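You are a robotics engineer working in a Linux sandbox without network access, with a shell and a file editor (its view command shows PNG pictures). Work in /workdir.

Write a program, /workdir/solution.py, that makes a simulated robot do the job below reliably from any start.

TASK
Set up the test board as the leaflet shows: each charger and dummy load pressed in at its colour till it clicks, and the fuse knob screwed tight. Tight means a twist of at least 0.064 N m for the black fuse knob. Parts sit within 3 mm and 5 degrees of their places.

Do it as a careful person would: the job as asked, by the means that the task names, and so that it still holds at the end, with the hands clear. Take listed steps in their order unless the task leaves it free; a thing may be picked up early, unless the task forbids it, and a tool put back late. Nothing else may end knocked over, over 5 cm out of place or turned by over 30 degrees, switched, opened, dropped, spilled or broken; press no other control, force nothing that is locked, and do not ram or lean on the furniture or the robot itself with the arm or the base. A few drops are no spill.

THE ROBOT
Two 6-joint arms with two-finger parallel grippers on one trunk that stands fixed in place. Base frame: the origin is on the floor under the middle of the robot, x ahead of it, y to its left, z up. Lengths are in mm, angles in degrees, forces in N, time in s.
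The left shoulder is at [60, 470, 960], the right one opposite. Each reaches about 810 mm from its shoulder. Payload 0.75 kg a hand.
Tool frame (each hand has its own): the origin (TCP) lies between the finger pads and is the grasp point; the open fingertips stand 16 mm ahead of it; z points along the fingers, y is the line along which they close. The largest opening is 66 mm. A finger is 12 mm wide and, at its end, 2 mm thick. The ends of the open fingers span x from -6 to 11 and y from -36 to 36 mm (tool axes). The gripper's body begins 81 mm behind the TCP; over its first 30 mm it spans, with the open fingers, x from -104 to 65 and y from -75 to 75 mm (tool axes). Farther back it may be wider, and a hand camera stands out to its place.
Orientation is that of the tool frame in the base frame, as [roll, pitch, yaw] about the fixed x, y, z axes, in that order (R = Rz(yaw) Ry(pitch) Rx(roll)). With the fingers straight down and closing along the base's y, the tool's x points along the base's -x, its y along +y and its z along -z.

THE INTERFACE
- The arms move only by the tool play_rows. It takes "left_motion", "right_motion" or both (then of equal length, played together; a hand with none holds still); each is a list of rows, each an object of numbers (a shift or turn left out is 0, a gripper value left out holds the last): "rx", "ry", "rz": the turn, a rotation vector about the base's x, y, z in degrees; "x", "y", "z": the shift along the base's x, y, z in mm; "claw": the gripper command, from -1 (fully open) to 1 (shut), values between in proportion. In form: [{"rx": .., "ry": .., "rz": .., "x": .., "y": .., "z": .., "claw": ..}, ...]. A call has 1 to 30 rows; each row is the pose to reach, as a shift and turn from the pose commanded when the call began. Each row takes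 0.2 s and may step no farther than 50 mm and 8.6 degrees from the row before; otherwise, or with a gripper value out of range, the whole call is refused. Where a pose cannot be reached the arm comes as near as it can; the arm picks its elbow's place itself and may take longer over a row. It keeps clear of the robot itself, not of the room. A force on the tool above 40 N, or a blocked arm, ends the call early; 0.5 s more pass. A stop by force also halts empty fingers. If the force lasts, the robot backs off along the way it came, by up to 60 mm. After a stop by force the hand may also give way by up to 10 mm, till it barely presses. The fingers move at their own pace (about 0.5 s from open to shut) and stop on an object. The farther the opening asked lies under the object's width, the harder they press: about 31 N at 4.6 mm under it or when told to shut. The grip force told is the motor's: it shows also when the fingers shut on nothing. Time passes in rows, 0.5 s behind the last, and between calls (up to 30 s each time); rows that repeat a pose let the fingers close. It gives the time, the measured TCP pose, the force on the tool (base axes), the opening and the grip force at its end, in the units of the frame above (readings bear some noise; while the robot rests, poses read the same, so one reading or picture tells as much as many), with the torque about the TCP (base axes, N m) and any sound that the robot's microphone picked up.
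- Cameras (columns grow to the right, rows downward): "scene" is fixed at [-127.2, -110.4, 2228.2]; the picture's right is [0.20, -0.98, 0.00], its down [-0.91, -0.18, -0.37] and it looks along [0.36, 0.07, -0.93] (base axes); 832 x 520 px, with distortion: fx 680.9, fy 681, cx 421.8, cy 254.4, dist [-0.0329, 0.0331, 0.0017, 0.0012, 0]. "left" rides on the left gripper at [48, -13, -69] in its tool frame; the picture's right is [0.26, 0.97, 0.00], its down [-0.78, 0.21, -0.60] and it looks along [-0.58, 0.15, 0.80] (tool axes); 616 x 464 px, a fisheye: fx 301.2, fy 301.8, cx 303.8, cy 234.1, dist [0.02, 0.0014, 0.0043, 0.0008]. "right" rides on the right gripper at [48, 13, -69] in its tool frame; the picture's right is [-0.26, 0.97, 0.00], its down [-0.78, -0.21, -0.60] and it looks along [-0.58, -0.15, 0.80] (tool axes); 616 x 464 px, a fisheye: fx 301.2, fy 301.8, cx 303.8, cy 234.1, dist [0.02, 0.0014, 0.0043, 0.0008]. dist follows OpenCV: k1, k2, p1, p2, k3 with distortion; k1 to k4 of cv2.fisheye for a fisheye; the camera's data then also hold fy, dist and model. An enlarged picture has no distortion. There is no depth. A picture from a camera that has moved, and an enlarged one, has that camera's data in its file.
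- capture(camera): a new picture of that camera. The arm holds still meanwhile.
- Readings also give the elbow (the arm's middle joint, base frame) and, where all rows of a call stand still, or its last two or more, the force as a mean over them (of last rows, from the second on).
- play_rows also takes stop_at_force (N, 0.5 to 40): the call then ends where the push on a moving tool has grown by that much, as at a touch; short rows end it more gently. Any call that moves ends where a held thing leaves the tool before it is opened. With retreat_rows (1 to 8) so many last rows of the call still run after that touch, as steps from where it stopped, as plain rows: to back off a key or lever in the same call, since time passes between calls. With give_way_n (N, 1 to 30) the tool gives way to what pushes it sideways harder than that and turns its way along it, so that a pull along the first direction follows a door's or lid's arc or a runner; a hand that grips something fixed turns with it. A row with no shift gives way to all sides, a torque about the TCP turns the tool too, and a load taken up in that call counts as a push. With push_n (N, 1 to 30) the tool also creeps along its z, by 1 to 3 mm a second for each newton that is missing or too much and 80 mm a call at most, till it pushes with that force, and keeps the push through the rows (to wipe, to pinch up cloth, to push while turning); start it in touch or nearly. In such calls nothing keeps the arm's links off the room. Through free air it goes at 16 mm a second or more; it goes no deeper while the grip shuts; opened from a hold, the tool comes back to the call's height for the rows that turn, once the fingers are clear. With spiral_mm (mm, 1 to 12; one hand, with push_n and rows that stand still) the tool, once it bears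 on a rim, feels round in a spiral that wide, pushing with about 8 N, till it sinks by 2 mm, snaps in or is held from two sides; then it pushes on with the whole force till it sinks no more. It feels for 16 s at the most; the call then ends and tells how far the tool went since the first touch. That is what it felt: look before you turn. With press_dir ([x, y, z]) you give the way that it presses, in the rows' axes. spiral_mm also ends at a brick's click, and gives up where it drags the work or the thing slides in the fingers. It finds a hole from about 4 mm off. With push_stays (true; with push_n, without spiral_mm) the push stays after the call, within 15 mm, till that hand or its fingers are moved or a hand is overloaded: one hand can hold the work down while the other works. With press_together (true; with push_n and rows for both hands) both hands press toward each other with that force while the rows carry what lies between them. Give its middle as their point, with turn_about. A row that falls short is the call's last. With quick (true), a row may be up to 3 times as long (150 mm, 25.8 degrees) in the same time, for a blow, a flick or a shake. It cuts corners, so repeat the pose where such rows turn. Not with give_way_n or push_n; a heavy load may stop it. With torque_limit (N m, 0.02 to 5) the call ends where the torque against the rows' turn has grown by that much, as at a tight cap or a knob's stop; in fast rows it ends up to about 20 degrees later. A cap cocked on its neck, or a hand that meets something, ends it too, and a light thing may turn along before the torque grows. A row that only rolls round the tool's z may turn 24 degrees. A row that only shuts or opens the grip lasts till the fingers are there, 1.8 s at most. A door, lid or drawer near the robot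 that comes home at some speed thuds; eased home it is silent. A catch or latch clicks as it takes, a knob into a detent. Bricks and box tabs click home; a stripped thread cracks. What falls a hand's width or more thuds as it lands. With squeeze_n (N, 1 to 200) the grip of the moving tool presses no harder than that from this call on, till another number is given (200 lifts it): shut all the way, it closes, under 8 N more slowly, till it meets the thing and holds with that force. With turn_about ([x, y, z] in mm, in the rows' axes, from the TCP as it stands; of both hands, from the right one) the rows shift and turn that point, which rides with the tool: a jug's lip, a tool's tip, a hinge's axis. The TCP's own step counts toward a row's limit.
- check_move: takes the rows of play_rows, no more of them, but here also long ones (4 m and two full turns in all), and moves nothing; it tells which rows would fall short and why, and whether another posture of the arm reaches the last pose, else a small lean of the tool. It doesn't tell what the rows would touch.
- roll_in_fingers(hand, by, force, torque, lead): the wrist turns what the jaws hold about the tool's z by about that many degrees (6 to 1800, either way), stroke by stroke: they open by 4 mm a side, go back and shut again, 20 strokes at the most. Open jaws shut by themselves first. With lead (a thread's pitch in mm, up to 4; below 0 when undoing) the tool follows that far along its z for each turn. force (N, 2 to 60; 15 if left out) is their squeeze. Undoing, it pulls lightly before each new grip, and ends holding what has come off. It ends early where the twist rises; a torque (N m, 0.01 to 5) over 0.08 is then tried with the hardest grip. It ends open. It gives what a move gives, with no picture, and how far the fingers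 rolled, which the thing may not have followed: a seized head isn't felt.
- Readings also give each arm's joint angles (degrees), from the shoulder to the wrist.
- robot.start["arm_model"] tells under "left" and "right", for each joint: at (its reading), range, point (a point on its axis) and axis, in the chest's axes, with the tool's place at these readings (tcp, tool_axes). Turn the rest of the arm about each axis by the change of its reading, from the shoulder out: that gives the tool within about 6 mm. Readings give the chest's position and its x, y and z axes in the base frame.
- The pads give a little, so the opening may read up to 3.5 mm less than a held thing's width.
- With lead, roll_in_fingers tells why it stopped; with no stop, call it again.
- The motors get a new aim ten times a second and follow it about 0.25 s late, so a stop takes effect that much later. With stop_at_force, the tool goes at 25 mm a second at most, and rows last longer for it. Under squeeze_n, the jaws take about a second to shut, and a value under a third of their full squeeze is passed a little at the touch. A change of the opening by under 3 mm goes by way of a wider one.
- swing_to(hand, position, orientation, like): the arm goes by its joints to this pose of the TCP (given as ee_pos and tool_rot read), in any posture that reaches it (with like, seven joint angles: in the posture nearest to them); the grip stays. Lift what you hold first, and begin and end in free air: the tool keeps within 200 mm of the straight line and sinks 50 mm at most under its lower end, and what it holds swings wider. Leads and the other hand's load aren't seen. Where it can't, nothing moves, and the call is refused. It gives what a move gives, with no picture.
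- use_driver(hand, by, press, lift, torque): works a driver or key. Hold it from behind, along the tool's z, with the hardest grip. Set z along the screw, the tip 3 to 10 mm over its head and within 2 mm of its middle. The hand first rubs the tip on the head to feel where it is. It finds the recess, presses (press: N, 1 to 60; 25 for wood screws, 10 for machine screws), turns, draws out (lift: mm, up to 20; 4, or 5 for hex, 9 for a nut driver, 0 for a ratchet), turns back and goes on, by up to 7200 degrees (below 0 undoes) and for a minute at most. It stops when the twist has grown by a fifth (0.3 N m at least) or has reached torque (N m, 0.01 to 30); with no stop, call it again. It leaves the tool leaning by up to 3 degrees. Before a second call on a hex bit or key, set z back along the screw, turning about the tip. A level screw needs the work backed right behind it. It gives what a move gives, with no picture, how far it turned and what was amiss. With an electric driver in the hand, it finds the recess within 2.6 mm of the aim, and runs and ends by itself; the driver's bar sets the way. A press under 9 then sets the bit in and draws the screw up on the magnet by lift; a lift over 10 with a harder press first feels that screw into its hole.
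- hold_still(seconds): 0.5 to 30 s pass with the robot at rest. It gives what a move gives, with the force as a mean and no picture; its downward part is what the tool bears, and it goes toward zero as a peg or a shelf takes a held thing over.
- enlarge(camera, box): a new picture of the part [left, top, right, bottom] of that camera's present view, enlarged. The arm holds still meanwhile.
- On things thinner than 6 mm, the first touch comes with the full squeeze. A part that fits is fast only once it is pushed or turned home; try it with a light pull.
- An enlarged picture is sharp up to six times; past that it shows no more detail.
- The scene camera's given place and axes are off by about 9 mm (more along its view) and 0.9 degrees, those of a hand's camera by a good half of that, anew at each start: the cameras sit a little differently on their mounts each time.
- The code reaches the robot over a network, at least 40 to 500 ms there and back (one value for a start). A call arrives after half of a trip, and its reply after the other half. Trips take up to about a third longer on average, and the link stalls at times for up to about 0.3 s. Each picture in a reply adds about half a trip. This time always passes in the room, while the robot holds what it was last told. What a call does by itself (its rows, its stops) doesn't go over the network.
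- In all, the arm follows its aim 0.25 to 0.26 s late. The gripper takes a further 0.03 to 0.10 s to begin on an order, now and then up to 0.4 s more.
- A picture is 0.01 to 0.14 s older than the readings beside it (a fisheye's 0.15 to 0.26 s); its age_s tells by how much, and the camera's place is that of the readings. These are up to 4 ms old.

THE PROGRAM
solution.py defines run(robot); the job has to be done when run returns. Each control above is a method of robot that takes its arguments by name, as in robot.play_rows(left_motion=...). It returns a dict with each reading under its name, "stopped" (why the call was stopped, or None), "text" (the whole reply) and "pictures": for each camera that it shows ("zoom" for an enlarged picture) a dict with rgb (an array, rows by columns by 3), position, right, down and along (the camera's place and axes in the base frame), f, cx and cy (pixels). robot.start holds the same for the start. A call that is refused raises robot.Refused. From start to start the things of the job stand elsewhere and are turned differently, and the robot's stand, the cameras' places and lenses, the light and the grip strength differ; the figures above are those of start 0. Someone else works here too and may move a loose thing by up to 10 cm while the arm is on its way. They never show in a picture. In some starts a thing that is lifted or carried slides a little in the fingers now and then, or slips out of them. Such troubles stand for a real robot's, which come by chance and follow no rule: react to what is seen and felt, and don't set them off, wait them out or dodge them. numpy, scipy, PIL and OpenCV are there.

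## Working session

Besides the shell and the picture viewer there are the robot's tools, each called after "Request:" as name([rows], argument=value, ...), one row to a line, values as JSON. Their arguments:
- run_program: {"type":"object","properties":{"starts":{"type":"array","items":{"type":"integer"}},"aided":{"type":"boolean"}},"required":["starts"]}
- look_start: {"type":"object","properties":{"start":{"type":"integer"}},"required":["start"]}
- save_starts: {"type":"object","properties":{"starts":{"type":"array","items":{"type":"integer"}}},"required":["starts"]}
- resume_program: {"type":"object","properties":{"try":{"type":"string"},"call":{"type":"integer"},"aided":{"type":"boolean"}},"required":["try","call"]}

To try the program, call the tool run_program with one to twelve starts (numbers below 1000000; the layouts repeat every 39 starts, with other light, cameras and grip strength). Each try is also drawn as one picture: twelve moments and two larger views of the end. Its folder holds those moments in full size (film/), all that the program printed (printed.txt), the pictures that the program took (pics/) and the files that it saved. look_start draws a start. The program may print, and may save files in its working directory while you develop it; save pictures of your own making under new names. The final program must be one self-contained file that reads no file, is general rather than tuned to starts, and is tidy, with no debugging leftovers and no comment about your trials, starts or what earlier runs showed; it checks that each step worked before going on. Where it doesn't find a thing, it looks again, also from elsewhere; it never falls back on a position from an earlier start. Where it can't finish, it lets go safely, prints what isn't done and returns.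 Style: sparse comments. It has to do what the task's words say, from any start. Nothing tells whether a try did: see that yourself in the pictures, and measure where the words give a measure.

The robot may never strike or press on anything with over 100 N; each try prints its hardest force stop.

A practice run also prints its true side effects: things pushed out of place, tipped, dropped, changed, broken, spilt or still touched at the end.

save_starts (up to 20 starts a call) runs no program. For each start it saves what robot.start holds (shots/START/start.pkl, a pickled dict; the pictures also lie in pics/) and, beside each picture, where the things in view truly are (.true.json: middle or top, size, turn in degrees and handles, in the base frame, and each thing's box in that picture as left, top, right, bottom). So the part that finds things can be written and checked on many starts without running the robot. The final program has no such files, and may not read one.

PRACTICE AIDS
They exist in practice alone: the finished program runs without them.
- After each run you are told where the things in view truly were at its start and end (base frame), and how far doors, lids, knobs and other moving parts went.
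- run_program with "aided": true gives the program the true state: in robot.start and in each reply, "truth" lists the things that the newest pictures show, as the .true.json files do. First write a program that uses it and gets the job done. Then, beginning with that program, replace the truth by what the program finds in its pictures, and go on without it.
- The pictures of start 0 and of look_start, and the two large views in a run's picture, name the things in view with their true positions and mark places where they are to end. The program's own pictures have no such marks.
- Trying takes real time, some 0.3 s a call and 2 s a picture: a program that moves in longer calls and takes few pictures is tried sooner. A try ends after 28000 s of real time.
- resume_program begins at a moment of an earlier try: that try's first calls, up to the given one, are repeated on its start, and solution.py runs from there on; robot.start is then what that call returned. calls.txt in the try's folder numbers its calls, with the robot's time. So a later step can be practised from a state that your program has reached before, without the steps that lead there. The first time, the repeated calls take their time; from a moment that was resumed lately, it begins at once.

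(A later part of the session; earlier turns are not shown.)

```bash
cd /workdir/dev; cat src/d_board.py src/e_parts.py
```

```text
# ---------------------------------------------------------------- colours

def tints(rgb):
    """Warmth, coolness and lightness as logarithms, so that shade changes only the last."""
    logs = np.log(rgb + 3.0)
    return np.stack([logs[..., 0] - logs[..., 1], logs[..., 2] - logs[..., 1], logs[..., 1]], -1)


def guess_white(rgb):
    """How white would look in a picture, judged from the wood of the bench."""
    t = tints(rgb.reshape(-1, 3))
    wood = t[(t[:, 0] > 0.15) & (t[:, 0] < 0.6) & (t[:, 1] < -0.7) & (t[:, 2] > 3.3)]
    warm, _, light = np.median(wood, 0) if len(wood) > 1500 else (0.3, 0, 4.4)
    return np.array([warm - 0.45, 0.12, light + 0.55])


def colour_maps(rgb, white):
    """Masks of the materials on the bench."""
    warm, cool, light = np.moveaxis(tints(rgb) - (guess_white(rgb) if white is None else white), -1, 0)
    neutral = (np.abs(warm) < 0.3) & (cool > -0.16) & (cool < 0.35)
    return {"red": (warm > 0.8) & (cool > -0.6),
            "green": (warm < -0.12) & (cool < -0.25),
            "blue": (warm < 0.5) & (cool > np.where(warm < -0.25, 0.3, 0.4)),
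            "yellow": (warm < 0.32) & (warm > -0.05) & (cool < -0.72),
            "white": neutral & (light > np.where(cool - warm < 0.16, -1.05, -0.4)),
            "grey": neutral & (cool - warm >= 0.16) & (light > -1.5) & (light <= -0.4),
            "black": (light < -1.15) & (np.abs(warm) < 0.35) & (cool > -0.4) & (cool < 0.4),
            "bench": (warm >= 0.32) & (warm < 0.8) & (cool < -0.72),
            "block": (warm > 0.1) & (warm < 0.4) & (cool > -0.55) & (cool < -0.16) & (light > -1.3)}


class TopView:
    """A view laid flat on a level, as a grid over the base frame's x (rows) and y (columns)."""

    def __init__(self, view, z, low, high, cell):
        self.low, self.cell = np.array(low, float), cell
        x, y = np.meshgrid(*(np.arange(a, b, cell) for a, b in zip(low, high)), indexing="ij")
        self.points = np.stack([x, y, 0 * x + z], -1)
        pixels = view.project(self.points)
        self.seen = view.free(pixels) & ((self.points - view.eye) @ view.T[:3, 2] > 10)
        self.rgb = sample(view.image(0.6), pixels)
        self.maps = {name: m & self.seen for name, m in colour_maps(self.rgb, view.white).items()}

    def matches(self, paint, radius, yaws, keep):
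        """The best places (x, y, yaw) for a flat pattern; paint(x, y) gives each material's weights."""
        n = int(radius / self.cell)
        x, y = np.meshgrid(*[np.arange(-n, n + 1) * self.cell] * 2, indexing="ij")
        scores = []
        for c, s in zip(np.cos(np.radians(yaws)), np.sin(np.radians(yaws))):
            pattern = paint(c * x + s * y, c * y - s * x)
            scores.append(sum(cv2.filter2D(self.maps[name].astype(np.float32), -1, weights.astype(np.float32),
                                           borderType=cv2.BORDER_CONSTANT) for name, weights in pattern.items()))
        scores, found = np.array(scores), []
        for _ in range(keep):
            k, i, j = np.unravel_index(scores.argmax(), scores.shape)
            found.append((np.r_[self.points[i, j, :2], yaws[k]], scores[k, i, j]))
            m = int(25 / self.cell)
            scores[np.abs(wrap(yaws - yaws[k])) < 15, max(i - m, 0):i + m, max(j - m, 0):j + m] = -1
        return found


# ---------------------------------------------------------------- the board

BOARD_HALF, BOARD_TOP = np.array([189.8, 55.0]), TABLE + 45
SOCKETS = {colour: np.array([-150.0 + 60 * i, 10, 0]) for i, colour in enumerate(COLOURS)}
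FUSE = np.array([153.0, 10, 0])
BOARD_BOX = corners((*-BOARD_HALF, -45), (*BOARD_HALF, 0))
BOARD_EDGES = np.vstack(
    [rectangle((0, 0, 0), BOARD_HALF, 3, 6), circle(FUSE - 0.1, 15.8, 30, -1) * (1, 1, 0, 1, 1, 1, 1, 1)]
    + [part for s in SOCKETS.values() for part in (
        rectangle(s - 0.11 * Y, (24.26, 20.3), 6, 3, 1), rectangle(s - 36.13 * Y, (24.49, 7.5), 2.5, 3),
        circle(s - 9.5 * X, 3.15, 10, -1), circle(s + 9.5 * X, 3.15, 10, -1))])


def board_pose(place):
    place = np.asarray(place, float)
    T = np.zeros(place.shape[:-1] + (4, 4))
    T[..., :3, :3], T[..., :2, 3], T[..., 2:, 3] = spin(2, place[..., 2]), place[..., :2], (BOARD_TOP, 1)
    return T


def place_of(T):
    return np.r_[T[:2, 3], heading(T[:3, 0])]


def paint_board(x, y):
    pattern = {c: (np.abs(x - s[0]) < 24) & (np.abs(y + 26) < 7.5) for c, s in SOCKETS.items()}
    pattern["white"] = pattern["white"] | np.any([(np.abs(x - s[0]) < 24) & (np.abs(y - 10) < 20) for s in SOCKETS.values()], 0)
    pattern["grey"] = (np.abs(x) < BOARD_HALF[0]) & (np.abs(y) < BOARD_HALF[1]) & ~np.any(list(pattern.values()), 0)
    return {name: m / m.sum() * (0.25 if name in ("white", "grey") else 0.125) for name, m in pattern.items()}


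def fit_board(view, T, rough=False, **options):
    reaches = (30, 20, 12, 8, 5, 3, 2, 2) if rough else (8, 5, 3, 2, 2)
    return fit_edges([view], lambda eye: BOARD_EDGES, T, reaches, **options)


def white_of(view, T):
    """How white looks in a view, taken from the plates of the sockets."""
    pixels = view.project(apply(T, np.vstack([rectangle(s, (21, 17), 3, 6)[:, :3] for s in SOCKETS.values()])))
    return np.median(tints(sample(view.image(1.0), pixels[view.free(pixels)][None])[0]), 0)


def search_board(view, near=None, **options):
    """The best fit of the board anywhere on the bench, or around a place where it should be."""
    if near is None:
        top, yaws = TopView(view, BOARD_TOP, (100, -500), (950, 600), 4.0), np.arange(0, 360, 4.0)
    else:
        top, yaws = TopView(view, BOARD_TOP, near[:2] - 320, near[:2] + 320, 4.0), near[2] + np.arange(-42, 43, 3.0)
    fits = [fit_board(view, board_pose(place), True, **options) for place, _ in top.matches(paint_board, 200, yaws, 3)]
    return max(fits, key=Fit.merit)


def calibrate(arms, sightings, place):
    """Fits the arms' errors to sightings (view, board in the camera's frame); returns the board's place."""
    def misses(x):
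        B, out = board_pose(place + x[:3]), [x[:3] / (20, 20, 1.2)]
        for arm, own in zip(arms, x[3:].reshape(-1, 14)):
            out.append(own / (2, 0.5, 0.5, 3, 3, 3, 5, 5, 5, 0.4, 0.4, 0.4, 0.6, 0.6))
            arm.offset, arm.mount = own[:6], pose(own[6:9], rot(own[9:12]))
            arm.stand = turned(np.eye(4), np.r_[own[12:], 0], shoulder(arm.side))
        for view, seen in sightings:
            found = view.arm.tool_at(view.q) @ view.told @ view.arm.mount @ seen
            out.append(np.r_[(found[:3, 3] - B[:3, 3]) / 0.3, rotvec(found[:3, :3] @ B[:3, :3].T) / 0.1])
        return np.concatenate(out)
    best = least_squares(misses, np.zeros(3 + 14 * len(arms)), loss="soft_l1", f_scale=2.0).x
    misses(best)
    return place + best[:3]

# ---------------------------------------------------------------- the parts

OUTLINE, CREASE, STEM, PORT, FIN = range(5)


def with_sense(edges, eye, middle):
    """Marks on which side of each edge the middle of its solid lies."""
    edges[:, 6] = np.sign((np.cross(eye - edges[:, :3], edges[:, 3:6]) * (middle - edges[:, :3])).sum(1))
    return edges


def box_edges(eye, low, high, radius, step):
    """The edges of a rounded box that show from the eye."""
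    middle, half = (np.array(high) + low) / 2, (np.array(high) - low) / 2
    found = [np.zeros((0, 8))]
    for k, a, b in itertools.product(range(3), (-1, 1), (-1, 1)):
        along, u, v = np.eye(3)[[k, k - 2, k - 1]] * [[1], [a], [b]]
        centre = middle + (u + v) * (half - radius)
        sight = eye - centre
        showing = [sight @ face > radius for face in (u, v)]
        if any(showing):
            out = unit(u + v if all(showing) else u * (sight @ v) - v * (sight @ u))
            centre = centre + radius * out * np.sign(out @ (u + v))
            reach = along * (half[k] - radius - 0.5)
            found.append(line(centre - reach, centre + reach, step, 0, CREASE if all(showing) else OUTLINE))
    return with_sense(np.vstack(found), eye, middle)


def rod_edges(eye, foot, radius, length, step):
    """The two sides of an upright rod, and those parts of its rims that show from the eye."""
    side = unit(np.cross(Z, eye - foot))
    lean = min(radius / max(norm((eye - foot)[:2]), 1e-3), 1)
    found = [line(p + Z * 0.5, p + Z * (length - 0.5), step) for p in
             foot + radius * (np.outer((-1, 1), side) * np.sqrt(1 - lean ** 2) + np.cross(side, Z) * lean) if lean < 0.9]
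    for end, facing in ((foot, eye[2] < foot[2]), (foot + Z * length, eye[2] > foot[2] + length)):
        rim = circle(end, radius, int(6.3 * radius / step))
        near = ((eye - rim[:, :3]) * (rim[:, :3] - end)).sum(1) > 0
        rim[:, 7] = np.where(near & facing, CREASE, OUTLINE)
        found.append(rim[facing | near])
    return with_sense(np.vstack(found), eye, foot + Z * length / 2)


def behind_box(eye, points, low, high):
    rays = points - eye
    ends = (np.array([low, high])[:, None] - eye) / np.where(np.abs(rays) < 1e-9, 1e-9, rays)
    enter, leave = ends.min(0).max(1), ends.max(0).min(1)
    return (enter < leave) & (enter < 1) & (leave > 0)


class Kind:
    """The shape of a part. Its frame lies in the middle of the face that seats, with z up and x along the wider side."""

    def __init__(self, name, half, height, stem_half, stem):
        self.name, self.half, self.height, self.stem = name, np.array(half, float), height, stem
        self.low, self.high = np.r_[-self.half, 0], np.r_[self.half, height]
        self.middle, self.tip = Z * height / 2, -Z * stem
        self.body = corners(self.low, self.high)
        if name == "knob":
            self.body = np.vstack([circle(Z * z, half[0], 16)[:, :3] for z in (0, height)])
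        self.areas = {"charger": (450, 6000), "load": (130, 1500), "knob": (250, 1400)}[name]
        self.stem_box = corners((-stem_half[0], -stem_half[1], -stem), (*stem_half, 0))
        self.hull = np.vstack([self.body, self.stem_box])
        self.shell = np.vstack([shell(self.low, self.high, 9), shell(*self.stem_box[[0, -1]], 9)])

    def rests(self, level, holes, leaning):
        """The ways of resting on a level, each as (how likely it is, its poses)."""
        upright, lying = [0] if self.name == "knob" else range(0, 180, 15), range(0, 360, 15)
        ways = [(0, rot(X * 90), lying), (-0.04, rot(X * 180), upright), (0.04 if self.name == "knob" else -0.04, np.eye(3), upright)]
        ways += [(-0.01, rot(Y * 90), lying)] * (self.name != "knob") + [(-0.1, rot(X * tilt), lying) for tilt in (58, 74, 115) if leaning]
        ways = [(odds - 0.05 * holes, -(self.hull @ R[2]).min(), R, yaws) for odds, R, yaws in ways] + [(0.06, 0, np.eye(3), upright)] * holes
        return [(odds, [pose(Z * (level + rise), spin(2, yaw) @ R) for yaw in yaws]) for odds, rise, R, yaws in ways]

    def fins(self, eye):
        """The rims of a load's cooling fins, which are brighter than the gaps between them."""
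        rims = np.vstack([rectangle(Z * (z + 0.7 * up), self.half, 1.5, 3.0, -up, FIN) for z in range(15, 32, 4) for up in (-1, 1)][1:])
        return rims[(unit(eye - rims[:, :3]) * np.cross(rims[:, 3:6], Z)).sum(1) > 0.3]

    def edges(self, eye, stem=True):
        if self.name == "knob":
            body = rod_edges(eye, Z * 0.3, 12.9, self.height - 0.6, 1.5)
            extra = [rod_edges(eye, -8 * Z, 5, 8, 1.5), rod_edges(eye, self.tip, 2.5, self.stem - 8, 1.5)]
        elif self.name == "load":
            body = np.vstack([box_edges(eye, self.low, (*self.half, 12), 1.2, 1.0), box_edges(eye, (*-self.half, 34), self.high, 1.0, 1.0)])
            body = body[(body[:, 7] == OUTLINE) & ~behind_box(eye, body[:, :3], self.low + (0.5, 0.5, 13), self.high - 0.5)]
            body = np.vstack([body, self.fins(eye)])
            extra = [box_edges(eye, *self.stem_box[[0, -1]], 0.3, 1.2)]
        else:
            body = box_edges(eye, self.low, self.high, 0.3, 2.0)
            extra = [rod_edges(eye, X * x + self.tip, 2, self.stem, 1.8) for x in (-9.5, 9.5)]
            if eye[2] > self.height + 10:
                body = np.vstack([body, rectangle(Z * self.height, (6.6, 3.6), 2.5, 1.0, 0, PORT)])
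        if not stem:
            return body
        extra = np.vstack(extra)
        extra[:, 7] = STEM
        return np.vstack([body, extra[~behind_box(eye, extra[:, :3], self.low - 0.3, self.high)]])


CHARGER = Kind("charger", (18, 12), 44.0, (11.5, 2), 19.0)
LOAD = Kind("load", (11, 7), 38.0, (4.15, 1.25), 6.5)
KNOB = Kind("knob", (13, 13), 18.0, (3.5, 3.5), 19.0)


def painted(view, kind, T, origin, size, k):
    """The coloured surface of a part, drawn k times as large as in the view."""
    canvas = np.zeros((size, size), np.uint8)
    layers = [(kind.body, 1)]
    if kind is LOAD:
        layers = [(corners((*-kind.half, a), (*kind.half, b)), ink) for a, b, ink in ((0, 12, 1), (14, 34, 0), (34, 38, 1))]
        layers = layers if apply(inv(T), view.eye)[2] > 20 else layers[::-1]
    for points, ink in layers:
        cv2.fillConvexPoly(canvas, np.round((view.outline(apply(T, points)) - origin) * k * 8).astype(np.int32), ink, shift=3)
    return canvas


def align(view, part, guesses, span, level=True):
    """Slides each guessed pose over the patch of the part's colour; returns (score, pose), best first."""
    kind, found = part.kind, []
    anchor = apply(guesses[0], kind.middle)
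    k, half = 1.3 / view.scale(anchor), int(1.3 * norm(kind.high - kind.middle)) + 10
    corner = view.project(anchor) - (half + int(1.3 * span)) / k
    evidence = (2 * view.material(part.colour).astype(np.float32) - 1) * (view.hidden == 0)
    window = cv2.warpAffine(cv2.GaussianBlur(evidence, (0, 0), max(0.5 / k, 0.3)), np.c_[k * np.eye(2), -k * corner],
                            (2 * (half + int(1.3 * span)),) * 2)
    for T in guesses:
        middle = apply(T, kind.middle)
        inner = painted(view, kind, T, view.project(middle) - half / k, 2 * half, k)
        ring = cv2.dilate(inner, np.ones((9, 9), np.uint8)) - inner
        template = inner / max(inner.sum(), 1) * 0.6 - ring / max(ring.sum(), 1) * 0.4
        _, score, _, best = cv2.minMaxLoc(cv2.matchTemplate(window, template.astype(np.float32), cv2.TM_CCORR))
        ray = view.ray(corner + (np.array(best) + half) / k)
        normal = Z if level else ray
        found.append((score, shifted(T, view.eye + ray * ((middle - view.eye) @ normal) / (ray @ normal) - middle)))
    return sorted(found, key=lambda item: -item[0])


def fit_part(view, part, T, stem=True, **options):
    """Fits a part's outline to the patch of its colour, then all its edges to the picture."""
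    def outline(eye):
        edges = part.kind.edges(eye, False)
        return edges[edges[:, 7] == OUTLINE]

    def everything(eye):
        edges = part.kind.edges(eye, stem)
        edges[:, 6] *= edges[:, 7] == FIN
        return edges
    options.setdefault("prior", T)
    reaches = [r for r in (26, 17, 11, 7) if r < 2.5 * view.scale(T[:3, 3])]
    snug = fit_edges([view.stencil(part.colour)], outline, T, reaches + [5], **options).T
    return max(fit_edges([view], everything, snug, reaches[-2:] + [5, 3, 2, 2], **options),
               fit_edges([view], everything, T, reaches + [5, 3, 2, 2], **options), key=Fit.merit)


def fit_held(view, part, tool, held):
    """The pose of a part between the fingers: as it was taken, unless it has plainly slid or swung about their closing line."""
    view = view.unhidden()
    T, pad, y = tool @ held, apply(tool, PAD), tool[:3, 1]
    options = dict(axes=tool[:3, :3], prior=T)
    still = fit_part(view, part, T, sigma=(1, 0.7, 1, 0.5, 0.8, 0.5), **options)
    if still.share > 0.74 and gap(still.T, T)[1] < 3:
        return still
    ranked = align(view, part, [shifted(turned(T, y * swing, pad), tool[:3, 2] * slide)
                                for swing in (0, -8, 8, -16, 16, -26, 26) for slide in (0, -4, 4)], 10, False)
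    moved = max((fit_part(view, part, guess, sigma=(6, 1.5, 6, 2, 12, 2), **options)
                 for guess in [still.T] + [guess for _, guess in ranked[:4]]), key=Fit.merit)
    return moved if moved.share > still.share + 0.06 and moved.merit() > 1.1 * still.merit() else still


def recognise(view, part, pixel, levels):
    """The best (score, fit) for a part that shows around a pixel and rests on one of the levels."""
    kind, ways = part.kind, []
    close = view.scale(view.on_level(pixel, TABLE)) > 1.6
    for level, holes in levels:
        for odds, guesses in kind.rests(level, holes, close):
            middles = [apply(T, kind.middle) for T in guesses]
            spot = view.on_level(pixel, middles[0][2])
            score, T = align(view, part, [shifted(T, spot - m) for T, m in zip(guesses, middles)], 16)[0]
            ways.append((score + odds, odds, T, abs(T[2, 3] - level) < 1))
    ways.sort(key=lambda way: -way[0])
    found = [(0, None)]
    for score, odds, T, sunk in ways[:5 if close else 1]:
        if score > max(ways[0][0] - 0.22, 0.3):
            sigma = (10, 10, 0.7, 1, 1, 15) if np.abs(T[2, :3]).max() > 0.99 else (10, 10, 4, 6, 6, 15)
            for twin in [T] + [turned(T, Z * 180, apply(T, kind.middle))] * int(abs(T[2, 2]) < 0.1):
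                fit = fit_part(view, part, twin, not sunk, sigma=sigma)
                fit.sunk = sunk
                found.append((fit.share + align(view, part, [fit.T], 2)[0][0] + odds, fit))
    return max(found, key=lambda item: item[0])


class Part:
    """A thing to be mounted; T is where it was last seen, and seat where it belongs on the board."""

    def __init__(self, kind, colour):
        self.kind, self.colour, self.name = kind, colour, colour + " " + kind.name
        self.seat = pose(FUSE if kind is KNOB else SOCKETS[colour] + Z * CHARGER.height * (kind is LOAD))
        self.T, self.leads, self.failures = None, [], 0
        self.sure = self.sunk = self.held = self.done = False
```

```bash
cd /workdir/dev; cat src/f_bench.py src/g_plan.py
```

```text
# ---------------------------------------------------------------- the bench

GRID_LOW, GRID_HIGH, CELL = np.array([0.0, -800]), np.array([1000.0, 900]), 2.0
GRID = np.stack(np.meshgrid(*(np.arange(a, b, CELL) for a, b in zip(GRID_LOW, GRID_HIGH)), [TABLE], indexing="ij"), -1)[:, :, 0]
BLOCK_HALF, BLOCK_TOP = np.array([75.0, 100]), TABLE + 26
BLOCK_BOX = corners((*-BLOCK_HALF, -26), (*BLOCK_HALF, 0))
ROLL_TOP = TABLE + 48
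ROLL_BOX = np.vstack([circle(Z * z, 60.5, 24)[:, :3] for z in (0, -48)])


def paint_block(x, y):
    inner = (np.abs(x) < BLOCK_HALF[0]) & (np.abs(y) < BLOCK_HALF[1])
    ring = (np.abs(x) < BLOCK_HALF[0] + 24) & (np.abs(y) < BLOCK_HALF[1] + 24) & ~inner
    return {"block": inner / inner.sum() - ring / ring.sum(), "bench": (ring / ring.sum() - inner / inner.sum()) / 2}


def paint_roll(x, y):
    ring = np.abs(np.hypot(x, y) - 52) < 8
    rest = (np.hypot(x, y) < 76) & ~ring
    return {"yellow": ring / ring.sum() - rest / rest.sum() / 2}


def cells(points):
    index = np.clip(np.round((points[..., :2] - GRID_LOW) / CELL).astype(int), 0, np.array(GRID.shape[:2]) - 1)
    return index[..., 0], index[..., 1]


def footprint(points):
    out = np.zeros(GRID.shape[:2], np.uint8)
    outline = cv2.convexHull(((points[:, :2] - GRID_LOW) / CELL)[:, ::-1].astype(np.float32))
    return cv2.fillConvexPoly(out, np.round(outline * 8).astype(np.int32), 1, shift=3) > 0


class Relief:
    """Heights over the bench, grown sideways by several margins."""

    def __init__(self, heights, margins=(2, 4, 6, 10), above=2.5):
        self.margins = np.array(margins)
        self.layers = np.dstack([cv2.dilate(heights, disc(m / CELL)) for m in margins]) + np.float32(above)

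    def room(self, tools, points):
        """The widest margin that the points keep at each tool pose, or 0."""
        if not tools.size:
            return np.zeros(tools.shape[:-2])
        rows = np.moveaxis(tools[..., :3, :], -2, 0).reshape(3, -1, 4).astype(np.float32)
        x, y, z = rows @ np.vstack([points.T, np.ones(len(points))]).astype(np.float32)
        under = cv2.remap(self.layers, (y - float(GRID_LOW[1])) / CELL, (x - float(GRID_LOW[0])) / CELL, cv2.INTER_NEAREST,
                          borderMode=cv2.BORDER_REPLICATE).reshape(z.shape + (-1,))
        return np.max([(z > under[..., k]).all(1) * m for k, m in enumerate(self.margins)], 0).reshape(tools.shape[:-2])


class Bench:
    """Where the things are, and which parts of the bench have been seen bare."""

    def __init__(self):
        self.board, self.blocks, self.roll = None, [], None
        self.parts = [Part(kind, colour) for kind in (CHARGER, LOAD) for colour in COLOURS] + [Part(KNOB, "black")]
        self.seen, self.bare = np.zeros((2,) + GRID.shape[:2], bool)
        self.clutter, self.ground, self.misses = 105, None, {}

    def mounted(self):
        return [part for part in self.parts if part.done]

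    def set_board(self, T):
        for part in self.mounted():
            part.T = T @ inv(self.board) @ part.T
        self.board = T

    def solids(self, without=()):
        """The convex pieces of all known things."""
        found = [apply(T, BLOCK_BOX) for T in self.blocks]
        found += [apply(T, box) for T, box, name in ((self.board, BOARD_BOX, "board"), (self.roll, ROLL_BOX, "roll"))
                  if T is not None and name not in without]
        return found + [apply(part.T, piece) for part in self.parts if part.T is not None and not part.held and part not in without
                        for piece in (part.kind.body, part.kind.stem_box)]

    def find_blocks(self, views):
        edges, fits = rectangle((0, 0, 0), BLOCK_HALF, 4, 5), []
        for view in views:
            for place, score in TopView(view, BLOCK_TOP, (150, -600), (900, 700), 5.0).matches(paint_block, 160, np.arange(0, 180, 5.0), 3):
                if score > 0.6:
                    T = flat_pose(place[0], place[1], BLOCK_TOP, place[2])
                    fits.append(fit_edges([view], lambda eye: edges, T, (12, 8, 5, 3, 2), (15, 15, 0.5, 0.3, 0.3, 6)))
        found = []
        for T in [fit.T for fit in sorted(fits, key=Fit.merit, reverse=True) if fit.merit() > 0.4 * len(edges)] + self.blocks:
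            if all(gap(T, other)[0] > 150 for other in found):
                found.append(T)
        self.blocks = found[:2]

    def find_roll(self, views):
        found = [TopView(view, ROLL_TOP, (150, -600), (900, 800), 3.0).matches(paint_roll, 78, np.zeros(1), 1)[0] for view in views]
        place, score = max(found, key=lambda item: item[1])
        if score > 0.45:
            self.roll = flat_pose(place[0], place[1], ROLL_TOP, 0)

    def levels(self, view, pixel):
        """The levels on which something that shows at a pixel may rest, and whether they have holes."""
        found, covered = [], False
        for T, half in [(T, BLOCK_HALF) for T in self.blocks] + [(self.board, BOARD_HALF)]:
            outside = (np.abs(apply(inv(T), view.on_level(pixel, T[2, 3] + 20))[:2]) - half).max()
            found += [(T[2, 3], True)] * int(outside < 8)
            covered |= outside < -25
        return found + [(TABLE, False)] * int(not covered)

    def patches(self, view, part):
        """The middles of the patches of colour that could be this part."""
        mask = (view.material(part.colour) & (view.hidden == 0)).astype(np.uint8)
        mask = cv2.morphologyEx(mask, cv2.MORPH_OPEN, disc(max(1, 1.3 * view.scale(view.on_level(view.centre, TABLE)))))
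        ground = view.material("bench").copy()
        for solid in self.solids():
            ground |= view.mask(solid) > 0
        count, labels, stats, middles = cv2.connectedComponentsWithStats(mask)
        for k in range(1, count):
            scale = view.scale(view.on_level(middles[k], TABLE + 25))
            if part.kind.areas[0] < stats[k, cv2.CC_STAT_AREA] / scale ** 2 < part.kind.areas[1] and view.ray(middles[k])[2] < -0.4:
                distance = cv2.distanceTransform((labels != k).astype(np.uint8), cv2.DIST_L2, 3) / scale
                ring = (distance > 5) & (distance < 14)
                if ground[ring].sum() > 0.45 * (ground | (view.hidden == 0))[ring].sum():
                    yield middles[k]

    def uncluttered(self, view):
        """The same view without the colours of the board, the tape roll and the parts already mounted."""
        view = copy.copy(view)
        view.material("bench")
        board = view.mask(apply(self.board, BOARD_BOX * 1.02)) > 0
        print_ = sum(view.mask(apply(self.board, corners(s - (27, 46, 0), s + (27, -26, 0)))) for s in SOCKETS.values()) > 0
        view.masks = {name: mask & ~(board if name in ("white", "black") else print_) for name, mask in view.masks.items()}
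        if self.roll is not None:
            for name in ("yellow", "white", "black"):
                view.masks[name] &= view.mask(apply(self.roll, ROLL_BOX * 1.04)) == 0
        for part in self.parts:
            if part.done:
                view.masks[part.colour] &= view.mask(apply(part.T, part.kind.body * 1.15)) == 0
        return view

    def leads(self, views, parts):
        """What could be the parts in the views, as (score, part, fit), the likeliest first."""
        found = []
        for view in map(self.uncluttered, views):
            for part in parts:
                for pixel in self.patches(view, part):
                    score, fit = recognise(view, part, pixel, self.levels(view, pixel))
                    if score > 0.7:
                        shown = view.free(view.project(apply(fit.T, part.kind.shell))).mean()
                        found.append((score - 1 + shown, part, fit))
        return sorted(found, key=lambda lead: -lead[0])

    def observe(self, views):
        """Takes in wide views. Parts that stand plainly in a block are known from them; the rest get leads."""
        self.find_blocks(views)
        self.find_roll(views)
        parts, placed = [part for part in self.parts if not part.done and not part.held], []
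        for score, part, fit in self.leads(views, parts):
            middle = apply(fit.T, part.kind.middle)
            if any(other.colour == part.colour and norm(middle - spot) < 32 for other, spot in placed):
                continue
            first = all(other is not part for other, _ in placed)
            placed.append((part, middle))
            if first and part.sure and score > 1.45 and 10 < norm(middle - apply(part.T, part.kind.middle)) < 160:
                part.sure = False
            if first and not part.sure:
                part.T, part.sunk, part.leads = fit.T, fit.sunk, []
                part.sure = fit.sunk and score > 1.45 and fit.T[2, 3] < BLOCK_TOP + 3
            part.leads += [fit.T] * (not part.sure and len(part.leads) < 4)
        for view in views:
            self.note_bare(view)

    def confirm(self, view, part):
        """Finds a part in a close view, in whatever way it rests."""
        leads = self.leads([view], [part])
        part.sure = bool(leads) and leads[0][0] > 1.35
        if part.sure:
            part.T, part.sunk, part.leads = leads[0][2].T, leads[0][2].sunk, []

    def refine(self, view, part):
        """Corrects a part's pose in a close view; if it isn't there, it may be elsewhere in the picture."""
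        view = self.uncluttered(view)
        sigma = (6, 6, 1, 1.2, 1.2, 8) if np.abs(part.T[2, :3]).max() > 0.99 else (6, 6, 3, 5, 5, 8)
        fit = max((fit_part(view, part, T, not part.sunk, sigma=sigma) for T in (part.T, align(view, part, [part.T], 14)[0][1])), key=Fit.merit)
        if fit.share + align(view, part, [fit.T], 2)[0][0] > 1.45:
            part.T = fit.T
        else:
            self.confirm(view, part)

    def note_bare(self, view):
        known = np.zeros_like(view.hidden)
        for solid in self.solids():
            known |= view.mask(solid)
        known = cv2.dilate(known, disc(2 + 4 * view.scale(view.on_level(view.centre, TABLE))))
        pixels = view.project(GRID)
        seen = view.free(pixels) & ((GRID - view.eye) @ view.T[:3, 2] > 10)
        self.seen, self.ground = self.seen | seen, None
        self.bare |= seen & (sample((view.material("bench") | known).astype(np.uint8), pixels) > 0)

    def surroundings(self):
        """What isn't known counts as tall, and as rising farther back, where it joins the things behind and beside the bench."""
        unknown = cv2.morphologyEx((~self.bare).astype(np.uint8), cv2.MORPH_OPEN, disc(3)) > 0
        labels = ndimage.label(unknown)[0]
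        x, y = GRID[..., 0], GRID[..., 1]
        tall = (labels == labels[-1, 0]) & unknown & ((x > 600) | (y > 560) | (self.seen & (x > 330)))
        slope = np.clip(2 * CELL * cv2.distanceTransform(tall.astype(np.uint8), cv2.DIST_L2, 3), self.clutter, 320)
        rise = np.select([tall & (y > 600), tall, x < 185, unknown & (x > 290)], [2000, slope, 95, 55], unknown * 6.0)
        return (TABLE + rise).astype(np.float32)

    def heights(self, without=()):
        if self.ground is None:
            self.ground = self.surroundings()
        heights = self.ground.copy()
        for solid in self.solids(without):
            covered = footprint(solid)
            np.maximum(heights, solid[:, 2].max(), out=heights, where=covered, casting="unsafe")
        return heights

# ---------------------------------------------------------------- grasps

GAPS = (14.0, 8.0)              # how much wider than the part the fingers open
LEANS = (0, 12, 24, 34, 41, 48, 55, 70, 90, 110, 125, 135, 143)     # of the hand against the part's axis
STEEPEST = 56                   # the most that the hand leans at the board


def rate(arm, tools, spans, relief):
    """How good it is to bring the hand down to tool poses around things of these spans, and how far to open it."""
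    tilt = np.degrees(np.arccos(np.clip(-tools[..., 2, 2], -1, 1)))
    able = (tilt < 64) & (np.abs(tools[..., 2, 1]) < 0.22)
    slack, opening, merit = np.zeros(able.shape), np.zeros(able.shape), np.full(able.shape, -np.inf)
    slack[able] = np.minimum(arm.slack(tools[able]), arm.slack(pose(Z * 45) @ tools[able]) + 2)
    for span, (rank, extra) in itertools.product(np.unique(spans), enumerate(GAPS)):
        index = np.nonzero((slack > 1) & (spans == span) & (merit < 2 - rank) & (span + extra < OPEN + 3))
        room = relief.room(tools[index], hand_points(span + extra))
        value = np.where(room > 0, np.interp(room, (2, 4, 6, 10), (0, 1.6, 2.3, 2.8)) - 0.9 * rank, -np.inf)
        opening[index] = np.where(value > merit[index], min(span + extra, OPEN), opening[index])
        merit[index] = np.maximum(value, merit[index])
    return merit + np.interp(slack, (1, 6, 16), (0, 1.5, 2.5)) - (tilt / 42) ** 2, opening


class Grasps:
    """The ways to hold a kind of part. Those that don't fit the board serve to move the part to a better place."""

    def __init__(self, kind, spots):
        self.kind, found = kind, []
        for axis, lean, flip in itertools.product([X, Y][:1 if kind is KNOB else 2], LEANS, (1, -1)):
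            for rank, (height, aside) in enumerate(spots):
                point = Z * height + np.cross(axis, Z) * aside * (lean > 20)
                for skew in (0, -12, 12, -22, 22) if rank < 2 and lean > 30 else (0,):
                    fits = lean < STEEPEST and height > kind.height * 0.45 and not skew
                    found.append(self.entry(axis * flip, rot(axis * lean) @ -Z, point, skew, fits, lean, 0.35 * rank + abs(skew) / 9))
        if kind is CHARGER:
            for lean, flip, aside, skew in itertools.product((0, -20, 20, -35, 35, -48, 48), (1, -1), (0, -8, 8), (0, -15, 15)):
                z = rot(Z * lean) @ -Y
                point = np.array([aside, 9 + abs(lean) / 18, kind.height / 2])
                found.append(self.entry(Z * flip, z, point, skew, False, 90, 2 + abs(aside) / 12 + abs(skew) / 9))
        self.held, self.taking, self.width, self.span, self.fits, self.lean, self.quality = map(np.array, zip(*found))
        self.holding = np.linalg.inv(self.held)
        self.turns = np.array([pose(R=spin(2, yaw)) for yaw in range(0, 360, 15 if kind is KNOB else 180)])

    def entry(self, y, z, point, skew, fits, lean, flaw):
        """A skewed hand turns the lying part as the fingers close."""
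        R = np.array([np.cross(y, z), y, z]).T
        tool = pose(point - R @ PAD, R)
        taking = turned(tool, skew * (Y if y[2] else np.cross(y, Z)), point)
        width, span = (2 * np.abs(apply(inv(T), self.kind.body)[:, 1]).max() for T in (tool, taking))
        hides_stem = fits and tool[2, 0] > 0.05
        return inv(tool), taking, round(width), round(span), fits, lean, 0.6 - 3 * hides_stem - flaw

    def merits(self, arm, T, relief, wanted, taking=False, near=None):
        """For each wanted grasp of a part at T: the merit, tool pose and opening of the best way to apply it."""
        chosen = np.nonzero(wanted)[0]
        tools = T @ self.turns @ (self.taking if taking else self.holding)[chosen, None]
        merit, opening = rate(arm, tools, (self.span if taking else self.width)[chosen, None], relief)
        if near is not None:
            merit -= 1.5 * norm(norm(tools[..., :3, :3] - near[:3, :3]))
        out = np.full(len(wanted), -np.inf), np.zeros((len(wanted), 4, 4)), np.zeros(len(wanted))
        for whole, values in zip(out, (merit, tools, opening)):
            whole[chosen] = values[np.arange(len(chosen)), merit.argmax(1)]
        return out


GRASPS = {CHARGER: Grasps(CHARGER, [(28, 3), (34, 5), (21, 4), (38, 6), (13, 4), (7, 5)]),
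          LOAD: Grasps(LOAD, [(23, 1), (26, 4), (29, 2)]),
          KNOB: Grasps(KNOB, [(10, 0), (12.5, 3), (6, 2)])}


@dataclass
class Plan:
    """How to take a part; onward rates each grasp for what follows, which may be a stopover on the bench."""
    merit: float
    arm: Arm = None
    grasp: int = 0
    tool: np.ndarray = None
    opening: float = 0.0
    onward: np.ndarray = None
    stopover: np.ndarray = None


def levelled(part):
    """The pose of a part that rests flat, freed of its small errors in tilt and height, and the latter error."""
    T, k = part.T, np.abs(part.T[2, :3]).argmax()
    if abs(T[2, k]) > 0.997:
        T = turned(T, turn_onto(T[:3, k] * np.sign(T[2, k]), Z), apply(T, part.kind.middle))
    low = apply(T, part.kind.hull)[:, 2].min() - TABLE
    error = Z * low * (abs(low) < 4 and not part.sunk)
    return shifted(T, -error), error


class Planner:
    """Chooses grasps for one part among the things as they stand."""

    def __init__(self, bench, arms, part, near=None):
        self.bench, self.arms, self.part, self.grasps = bench, arms, part, GRASPS[part.kind]
        self.relief = Relief(bench.heights([part]), above=1.5)
        T, self.error = levelled(part)
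        self.picks = {arm: self.grasps.merits(arm, T, self.relief, self.grasps.lean >= 0, True, near) for arm in arms}

    def seats(self, arm):
        return self.grasps.merits(arm, self.bench.board @ self.part.seat, self.relief, self.grasps.fits)[0]

    def best(self, arm, onward, stopover=None):
        merit, tools, openings = self.picks[arm]
        total = merit + onward + self.grasps.quality - self.bench.misses.get((self.part, arm), 0)
        k = total.argmax()
        return Plan(total[k], arm, k, shifted(tools[k], self.error), openings[k], onward, stopover)

    def direct(self):
        return max((self.best(arm, self.seats(arm)) for arm in self.arms), key=lambda plan: plan.merit)

    def stopovers(self, random, count, upright=False):
        """Poses in which the part would rest well clear of everything else."""
        kind = self.part.kind
        free = ndimage.distance_transform_edt(self.relief.layers[..., 0] < TABLE + 4) * CELL
        free[(GRID[..., 0] < 280) | (GRID[..., 0] > 640) | (np.abs(GRID[..., 1]) > 480)] = 0
        spots = GRID[free >= min(60, free.max() - 8)]
        for spot in spots[random.integers(len(spots), size=count)]:
            axis = Z if upright else Y if kind is not KNOB and random.random() < 0.3 else X
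            R = spin(2, random.uniform(0, 360)) @ rot(90 * axis)
            yield pose(spot - R @ kind.middle + Z * (R[2] @ kind.middle - (kind.hull @ R[2]).min()), R)

    def indirect(self, random, count=160):
        """The best way to lay the part down so that it can then be taken to the board."""
        grasps, plans = self.grasps, [Plan(-np.inf)]
        seats = {arm: self.seats(arm) for arm in self.arms}
        for T in self.stopovers(random, count // 3 if self.part.kind is KNOB else count):
            later = max((grasps.merits(arm, T, self.relief, seats[arm] > -np.inf)[0] + seats[arm] + grasps.quality).max()
                        for arm in self.arms)
            for arm in self.arms if later > -np.inf else []:
                laying = grasps.merits(arm, T, self.relief, self.picks[arm][0] > -np.inf)[0]
                plans.append(self.best(arm, laying + 1.5 * later, T))
        return max(plans, key=lambda plan: plan.merit)

    def target(self, arm, poses):
        """The best of the poses for the part as the arm now holds it, with the opening to let go of it; or None."""
        poses = (np.array(poses)[:, None] @ self.grasps.turns).reshape(-1, 4, 4)
        tools = poses @ inv(arm.held)
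        merit, opening = rate(arm, tools, np.array(arm.span), self.relief)
        k = np.argmax(merit - 0.5 * norm(norm(tools[:, :3, :3] - arm.tool[:3, :3])))
        return (poses[k], opening[k]) if merit[k] > -np.inf else None


def screwing_tools(turns):
    """Upright tool poses over the knob, in the board's frame; at no turn the hand's taller side faces the loads."""
    return np.array([pose(FUSE + Z * 21, spin(2, turn) @ rot(X * 180)) for turn in turns])
```

```bash
cd /workdir/dev; cat src/h_push.py src/i_survey.py
```

```text
# ---------------------------------------------------------------- moving the board

BOARD_RIM = rectangle((0, 0, 0), BOARD_HALF, 0, 16)[:, :3]
SHUT = hand_points(0)
STANDOFF = 9.0


def pushing_tools():
    """Poses of the shut hand against an upright face at x = 0, each with its point of touch."""
    found = []
    for flank, leans in ((0, (0, 10, 20, 30)), (180, (24, 36, 48))):
        for lean, aside in itertools.product(leans, range(-45, 46, 15)):
            R = rot(X * aside) @ rot(-Y * lean) @ rot(X * 180) @ spin(2, flank)
            points = SHUT @ R.T
            points += Z * (TABLE + 13 - BOARD_TOP - points[:, 2].min())
            k = np.argmax(np.where(points[:, 2] < 2, points[:, 0], -np.inf))
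            if SHUT[k, 2] > -32 and R[2, 2] < -0.55:
                found.append((pose(points[k] * Z - R @ SHUT[k], R), SHUT[k]))
    return map(np.array, zip(*found))


PUSHERS, TOUCHES = pushing_tools()


class Push:
    """A push on a side of the board which turns it about a pivot, by so many degrees a step; all in the board's frame."""

    def __init__(self, spot, force, pivot, rate):
        inward = -np.sign(spot) * np.isclose(np.abs(spot), BOARD_HALF)
        self.face, self.force = flat_pose(*spot, 0, heading(inward)), np.r_[force, 0]
        self.pivot, self.rate = np.r_[pivot, 0], rate

    def boards(self, start, steps):
        return start @ np.array([turned(np.eye(4), Z * self.rate * step, self.pivot) for step in steps])


# A push near an end of a long side swings the board about a corner of its other end, with little force.
PUSHES = [Push((end * 160, side * BOARD_HALF[1]), (-3.5 * end * corner * side, -12 * side), BOARD_HALF * (-end, corner), -8 * side * end)
          for end, side, corner in itertools.product((-1, 1), repeat=3)]
PUSHES += [Push((end * BOARD_HALF[0], 0), (-20 * end, 0), (0, 1e5), -0.014 * end) for end in (-1, 1)]


class Placing:
    """Judges places of the board by how well the arms could do the remaining work there."""

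    def __init__(self, bench, arms, parts):
        self.bench, self.arms, self.needs = bench, arms, []
        for part in parts:
            grasps = GRASPS[part.kind]
            cleared = copy.copy(bench)
            cleared.parts = [other for other in bench.parts if not other.sunk or other.done]
            picks = Planner(cleared, arms, part).picks
            options = []
            for arm in arms:
                direct = (picks[arm][0] > 0.5) & grasps.fits
                laid = (grasps.lean > 35) & (grasps.lean < 50) & grasps.fits & (grasps.width == 2 * part.kind.half[0])
                for usable, cost in ((direct, 0), (laid, 4 if part.kind is CHARGER else 9)):
                    if usable.any():
                        k = np.unique(np.c_[grasps.width, grasps.lean, grasps.held[:, 1, :2].round()][usable], axis=0, return_index=True)[1]
                        tools = part.seat @ grasps.turns[::3 if part.kind is KNOB else 1, None] @ grasps.holding[usable][k]
                        options.append((arm, tools.reshape(-1, 4, 4), cost))
            self.needs.append(options)
        self.screwing = screwing_tools((-40, -20, 0, 20, 40))
        heights = bench.heights(["board"] + bench.mounted())
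        self.relief, self.free = Relief(heights, (8,), 5), ndimage.distance_transform_edt(heights < TABLE + 3) * CELL
        heights[:] = 0
        for part in bench.mounted():
            heights[footprint(apply(part.T, part.kind.body))] = apply(part.T, part.kind.body)[:, 2].max()
        self.allowed = {push: Relief(heights, (14,), 14).room(bench.board @ push.face @ PUSHERS, SHUT) > 0 for push in PUSHES}

    def costs(self, boards):
        def cost(slack):
            return 0.25 * np.clip(11 - slack, 0, None) + (slack < 4) * (20 + 0.5 * (4 - slack))
        total = np.min([cost(np.sort(arm.slack(boards[:, None] @ self.screwing))[:, 2]) for arm in self.arms], 0) * 2
        for options in self.needs:
            best = np.full(len(boards), np.inf)
            for arm, tools, extra in sorted(options, key=lambda option: option[2]):
                open_ = best > extra
                best[open_] = np.minimum(best[open_], extra + cost(arm.slack(boards[open_, None] @ tools).max(1)))
            total += best
        return total

    def pusher(self, push, board, steps):
        """How many of the steps the board has room for and a hand can follow: (steps, slack, arm, posture)."""
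        boards = push.boards(board, range(steps + 1))
        room = self.free[cells(BOARD_RIM @ np.swapaxes(boards[:, :3, :3], 1, 2) + boards[:, None, :3, 3])]
        faces = boards[np.minimum.accumulate(np.all(room >= np.minimum(room[0] - 2, 12), 1))] @ push.face
        options, tools = [(0, 0, None, 0)], faces[:, None] @ PUSHERS
        for arm in self.arms if len(faces) > 1 else []:
            twist = np.abs(np.cross(faces[:, :3, 3] - shoulder(arm.side), boards[:len(faces), :3, :3] @ push.force)[:, 2:])
            slack = np.minimum.accumulate(np.minimum(arm.slack(tools), (8800 - twist) / 80), 0) * self.allowed[push]
            order = np.argsort(-(np.clip(slack, 0, 12) * (slack > 5)).sum(0) + PUSHERS[:, 2, 2])
            for k in [k for k in order[:10] if slack[1, k] > 5]:
                clear = self.relief.room(np.array([tools[:, k], faces @ pose(-X * STANDOFF) @ PUSHERS[k]]), SHUT[::2]).min(0) > 0
                last = int(np.minimum.accumulate(clear & (slack[:, k] > 5)).sum()) - 1
                options.append((last, min(slack[last, k], 12) - 8 * PUSHERS[k, 2, 2], arm, k))
        return max(options, key=lambda option: option[:2])

    def search(self, depth=9, beam=16):
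        """The cost of the best place within reach, and the route of (push, steps) that leads there."""
        best = self.costs(self.bench.board[None])[0] - 2, []
        front, known = [(self.bench.board, [])], set()
        for level in range(1, depth + 1):
            found = []
            for (board, route), push in itertools.product(front if best[0] > 3 * level else [], PUSHES):
                for k, moved in enumerate(push.boards(board, range(self.pusher(push, board, 5)[0] + 1))):
                    key = tuple(np.round(place_of(moved) / (12, 16, 6)))
                    if k and key not in known:
                        known.add(key)
                        found.append((moved, route + [(push, k)]))
            if not found:
                break
            boards = np.array([board for board, _ in found])
            costs = self.costs(boards) + 3 * level
            if costs.min() < best[0]:
                best = costs.min(), found[costs.argmin()][1]
            central = boards[:, 0, 3] + 0.5 * np.abs(boards[:, 1, 3])
            front = [found[k] for k in sorted({*np.argsort(costs)[:beam], *np.argsort(central)[:beam]})]
        return best

# ---------------------------------------------------------------- moving about and looking

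OVERVIEWS = [(460, 130), (520, 410), (460, -30), (520, -310)]
SEARCHES = [(340, -380), (620, -100), (620, 200), (340, 380), (330, 0)]
WORKPLACE = (np.abs(GRID[..., 0] - 480) < 250) & (np.abs(GRID[..., 1] - 60) < 530)


def patch(centre, half, n=7):
    """A square grid of points around a centre."""
    steps = np.linspace(-half, half, n)
    return np.array([(x, y, 0) for x in steps for y in steps]) + centre


class Surveyor:
    """Moves the arms about and keeps track of what is on the bench."""

    def __init__(self, robot):
        self.arms = [Arm(robot, side) for side in SIDES]
        self.bench = Bench()
        self.random = np.random.default_rng(1)

    def ways_up(self, arm, q):
        """Ways from joint positions into freer air, each as (straight part, further positions)."""
        T = arm.tool_at(q)
        hub = np.r_[q[0], 0, 100, 0, 75, q[5]]
        ways = [([q], []), ([q], [hub])]
        for rise in (40, 90, 150):
            path = np.vstack([q, arm.straight(shifted(T, Z * rise), 22, T)])
            if path[:, 2].min() > 16 and path[:, 4].min() > 7 and np.abs(np.diff(path, axis=0)).max() < 25:
                ways += [(list(path) + [path[-1]], more) for more in ([], [hub])]
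        return ways

    def travel(self, arm, goal, width=None):
        """Takes an arm to joint positions on a way that keeps clear of everything; the other arm makes room."""
        for other in self.arms:
            if other is not arm and norm(other.q - PARKED) > 8 and np.any(goal != PARKED):
                self.park(other)
        relief = Relief(self.bench.heights([arm.part]), (4, 10, 20), 10)
        points, options = arm.outline(max(arm.width, width or 0)), []
        for (up, out), (down, back) in itertools.product(self.ways_up(arm, arm.q), self.ways_up(arm, goal)):
            stops = [up[-1]] + out + back + [down[-1]]
            middle = [q for a, b in zip(stops, stops[1:]) for q in np.linspace(a, b, int(np.abs((b - a) * PACE).max()) + 2)[1:]]
            options.append((up[1:] + middle + down[-2::-1], middle))
        best = np.inf, None
        for path, middle in sorted(options, key=lambda option: len(option[0])):
            if len(path) - 2.5 * relief.margins[-1] < best[0]:
                room = relief.room(arm.tool_at(np.array(middle)), points).min()
                best = min(best, (len(path) - 2.5 * room if room else np.inf, path), key=lambda option: option[0])
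        if best[1] is None:
            raise Trouble("there is no clear way for the " + arm.side + " arm")
        arm.go(best[1], width=width)

    def park(self, arm):
        self.travel(arm, PARKED)

    def viewpoints(self, arm, points, distance, lowest):
        """Clear and reachable tool poses that face the points, with the share of them that each shows."""
        n, draw, target = 2500, self.random.uniform, points.mean(0)
        T = np.tile(np.eye(4), (n, 1, 1))
        T[:, :3, :3] = tool_axes(heading(target - shoulder(arm.side)) + draw(-80, 80, n), draw(-20, 40, n), draw(-130, 130, n))
        aim = unit(Z + draw(0.3, 1.6, (n, 1)) * arm.camera[:3, 2])
        T[:, :3, 3] = target - np.einsum("nij,nj->ni", T[:, :3, :3], arm.camera[:3, 3] + aim * draw(*distance, (n, 1)))
        T = T[(arm.slack(T) > 6) & (T[:, 2, 3] > lowest) & (T[:, 1, 3] < 500)]
        T = T[Relief(self.bench.heights([arm.part]), (30,), 30).room(T, arm.outline(OPEN)) > 0]
        if not len(T):
            raise Trouble("there is no place to look from")
        return T, arm.sight(T, points, OPEN if arm.part is None else arm.width)

    def overlook(self, arm, points, distance, lowest=880):
        """A picture of the points from as straight above as can be."""
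        T, shown = self.viewpoints(arm, points, distance, lowest)
        steep = unit((T @ arm.camera)[:, :3, 3] - points.mean(0))[:, 2]
        best = np.argmax(shown + 1.5 * steep - np.abs(arm.joints(T) - arm.q).max(1) / 900)
        self.travel(arm, arm.joints(T[best]), OPEN if arm.part is None else None)
        return arm.look(points)

    def nearest(self, point):
        holding = [arm for arm in self.arms if arm.part is not None]
        return min(holding or self.arms, key=lambda arm: norm(point - shoulder(arm.side)))

    def overview(self, centre, half=240):
        centre = np.r_[centre[:2], TABLE]
        return self.overlook(self.nearest(centre), patch(centre, half), (half * 1.1 + 165, half * 1.1 + 295), 820 + half)

    def sight_board(self, arm, count):
        """Looks at the board from postures that differ as much as can be."""
        points = apply(self.bench.board, BOARD_BOX * (1.15, 1.6, 1))
        T, shown = self.viewpoints(arm, apply(self.bench.board, BOARD_EDGES[::12, :3]), (230, 350), 940)
        Q = arm.joints(T[shown >= np.quantile(shown, 0.6)])
        chosen, found = [np.argmax(norm(Q - Q.mean(0)))], []
        while len(chosen) < count + 3:
            chosen.append(np.argmax(np.min([norm((Q - Q[k]) * (2, 1.5, 1, 1.5, 1.5, 0.7)) for k in chosen], 0)))
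        for k in sorted(chosen[:count], key=lambda k: Q[k, 5]) + chosen[count:]:
            if len(found) < count:
                self.travel(arm, Q[k], OPEN)
                view = arm.look(points)
                fit = search_board(view, place_of(self.bench.board), sigma=(30, 30, 15, 5, 5, 5))
                if fit.share > 0.7 and fit.count > 200:
                    view.white = arm.white = white_of(view, fit.T)
                    found.append((view, inv(view.T) @ fit.T))
        if len(found) < 3:
            raise Trouble("the board could not be seen well")
        return found

    def prepare(self):
        """Finds the board, learns from it how the arms and their cameras truly stand, and finds everything else."""
        bench, sightings = self.bench, []
        for arm in self.arms:
            arm.anchor()
        views = [self.overview(centre) for centre in OVERVIEWS]
        fit = max((search_board(view, sigma=(40, 40, 15, 4, 4, 10)) for view in views), key=Fit.merit)
        if fit.share < 0.6:
            raise Trouble("the board was not found")
        bench.board = board_pose(place_of(fit.T))
        for arm in self.arms[::-1]:
            sightings += self.sight_board(arm, 5)
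        bench.board = board_pose(calibrate(self.arms, sightings, place_of(bench.board)))
        for view in views + [view for view, _ in sightings]:
            view.arm.place(view)
            view.white, view.masks = view.arm.white, None
        bench.observe(views)
        for view, _ in sightings:
            bench.note_bare(view)
        for _ in range(4):
            unseen = cv2.blur((WORKPLACE & ~bench.seen).astype(np.float32), (60, 60))
            if unseen.max() > 0.2:
                bench.observe([self.overview(GRID[np.unravel_index(unseen.argmax(), unseen.shape)], 150)])

    def find_board(self):
        """Looks at the board anew, first around the place where it should be."""
        bench = self.bench
        for attempt in range(4):
            points = apply(bench.board, BOARD_BOX * ((1.3, 3, 1) if attempt else (1.15, 1.9, 1)))
            view = self.overlook(self.nearest(bench.board[:3, 3] + Y * 60 * (-1) ** attempt * attempt), points, (300, 420), 950)
            fit = search_board(view, place_of(bench.board) if attempt < 2 else None, sigma=(40, 40, 1, 0.4, 0.4, 12))
            for part in bench.mounted():
                view.hide(apply(fit.T @ part.seat, part.kind.body))
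            fit = fit_board(view, fit.T, sigma=(10, 10, 1, 0.4, 0.4, 3))
            if fit.share > 0.7 and fit.count > 130:
                bench.set_board(board_pose(place_of(fit.T)))
                return bench.note_bare(view)
        raise Trouble("the board was not found")

    def inspect(self, part):
        """Takes a close look at how a part rests where it seems to be."""
        middle = apply(part.T, part.kind.middle)
        view = self.overlook(self.nearest(middle), patch(middle, 55), (200, 330), 890)
        self.bench.confirm(view, part)
        self.bench.note_bare(view)

    def find(self, part):
        """Makes sure of a part's pose: follows its leads, and looks for more near its last place and all over the bench."""
        places = [] if part.T is None else [(part.T[:3, 3], 170), (part.T[:3, 3], 240)]
        places += [(np.array(centre) + self.random.normal(0, 30, 2), 220) for centre in OVERVIEWS + SEARCHES]
        while not part.sure:
            if part.leads:
                part.T = part.leads.pop(0)
                self.inspect(part)
            elif places:
                centre, half = places.pop(0)
                self.bench.observe([self.overview(np.clip(centre[:2], (330, -450), (640, 480)), half)])
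            else:
                part.T = None
                raise Trouble("the " + part.name + " was not found")
```

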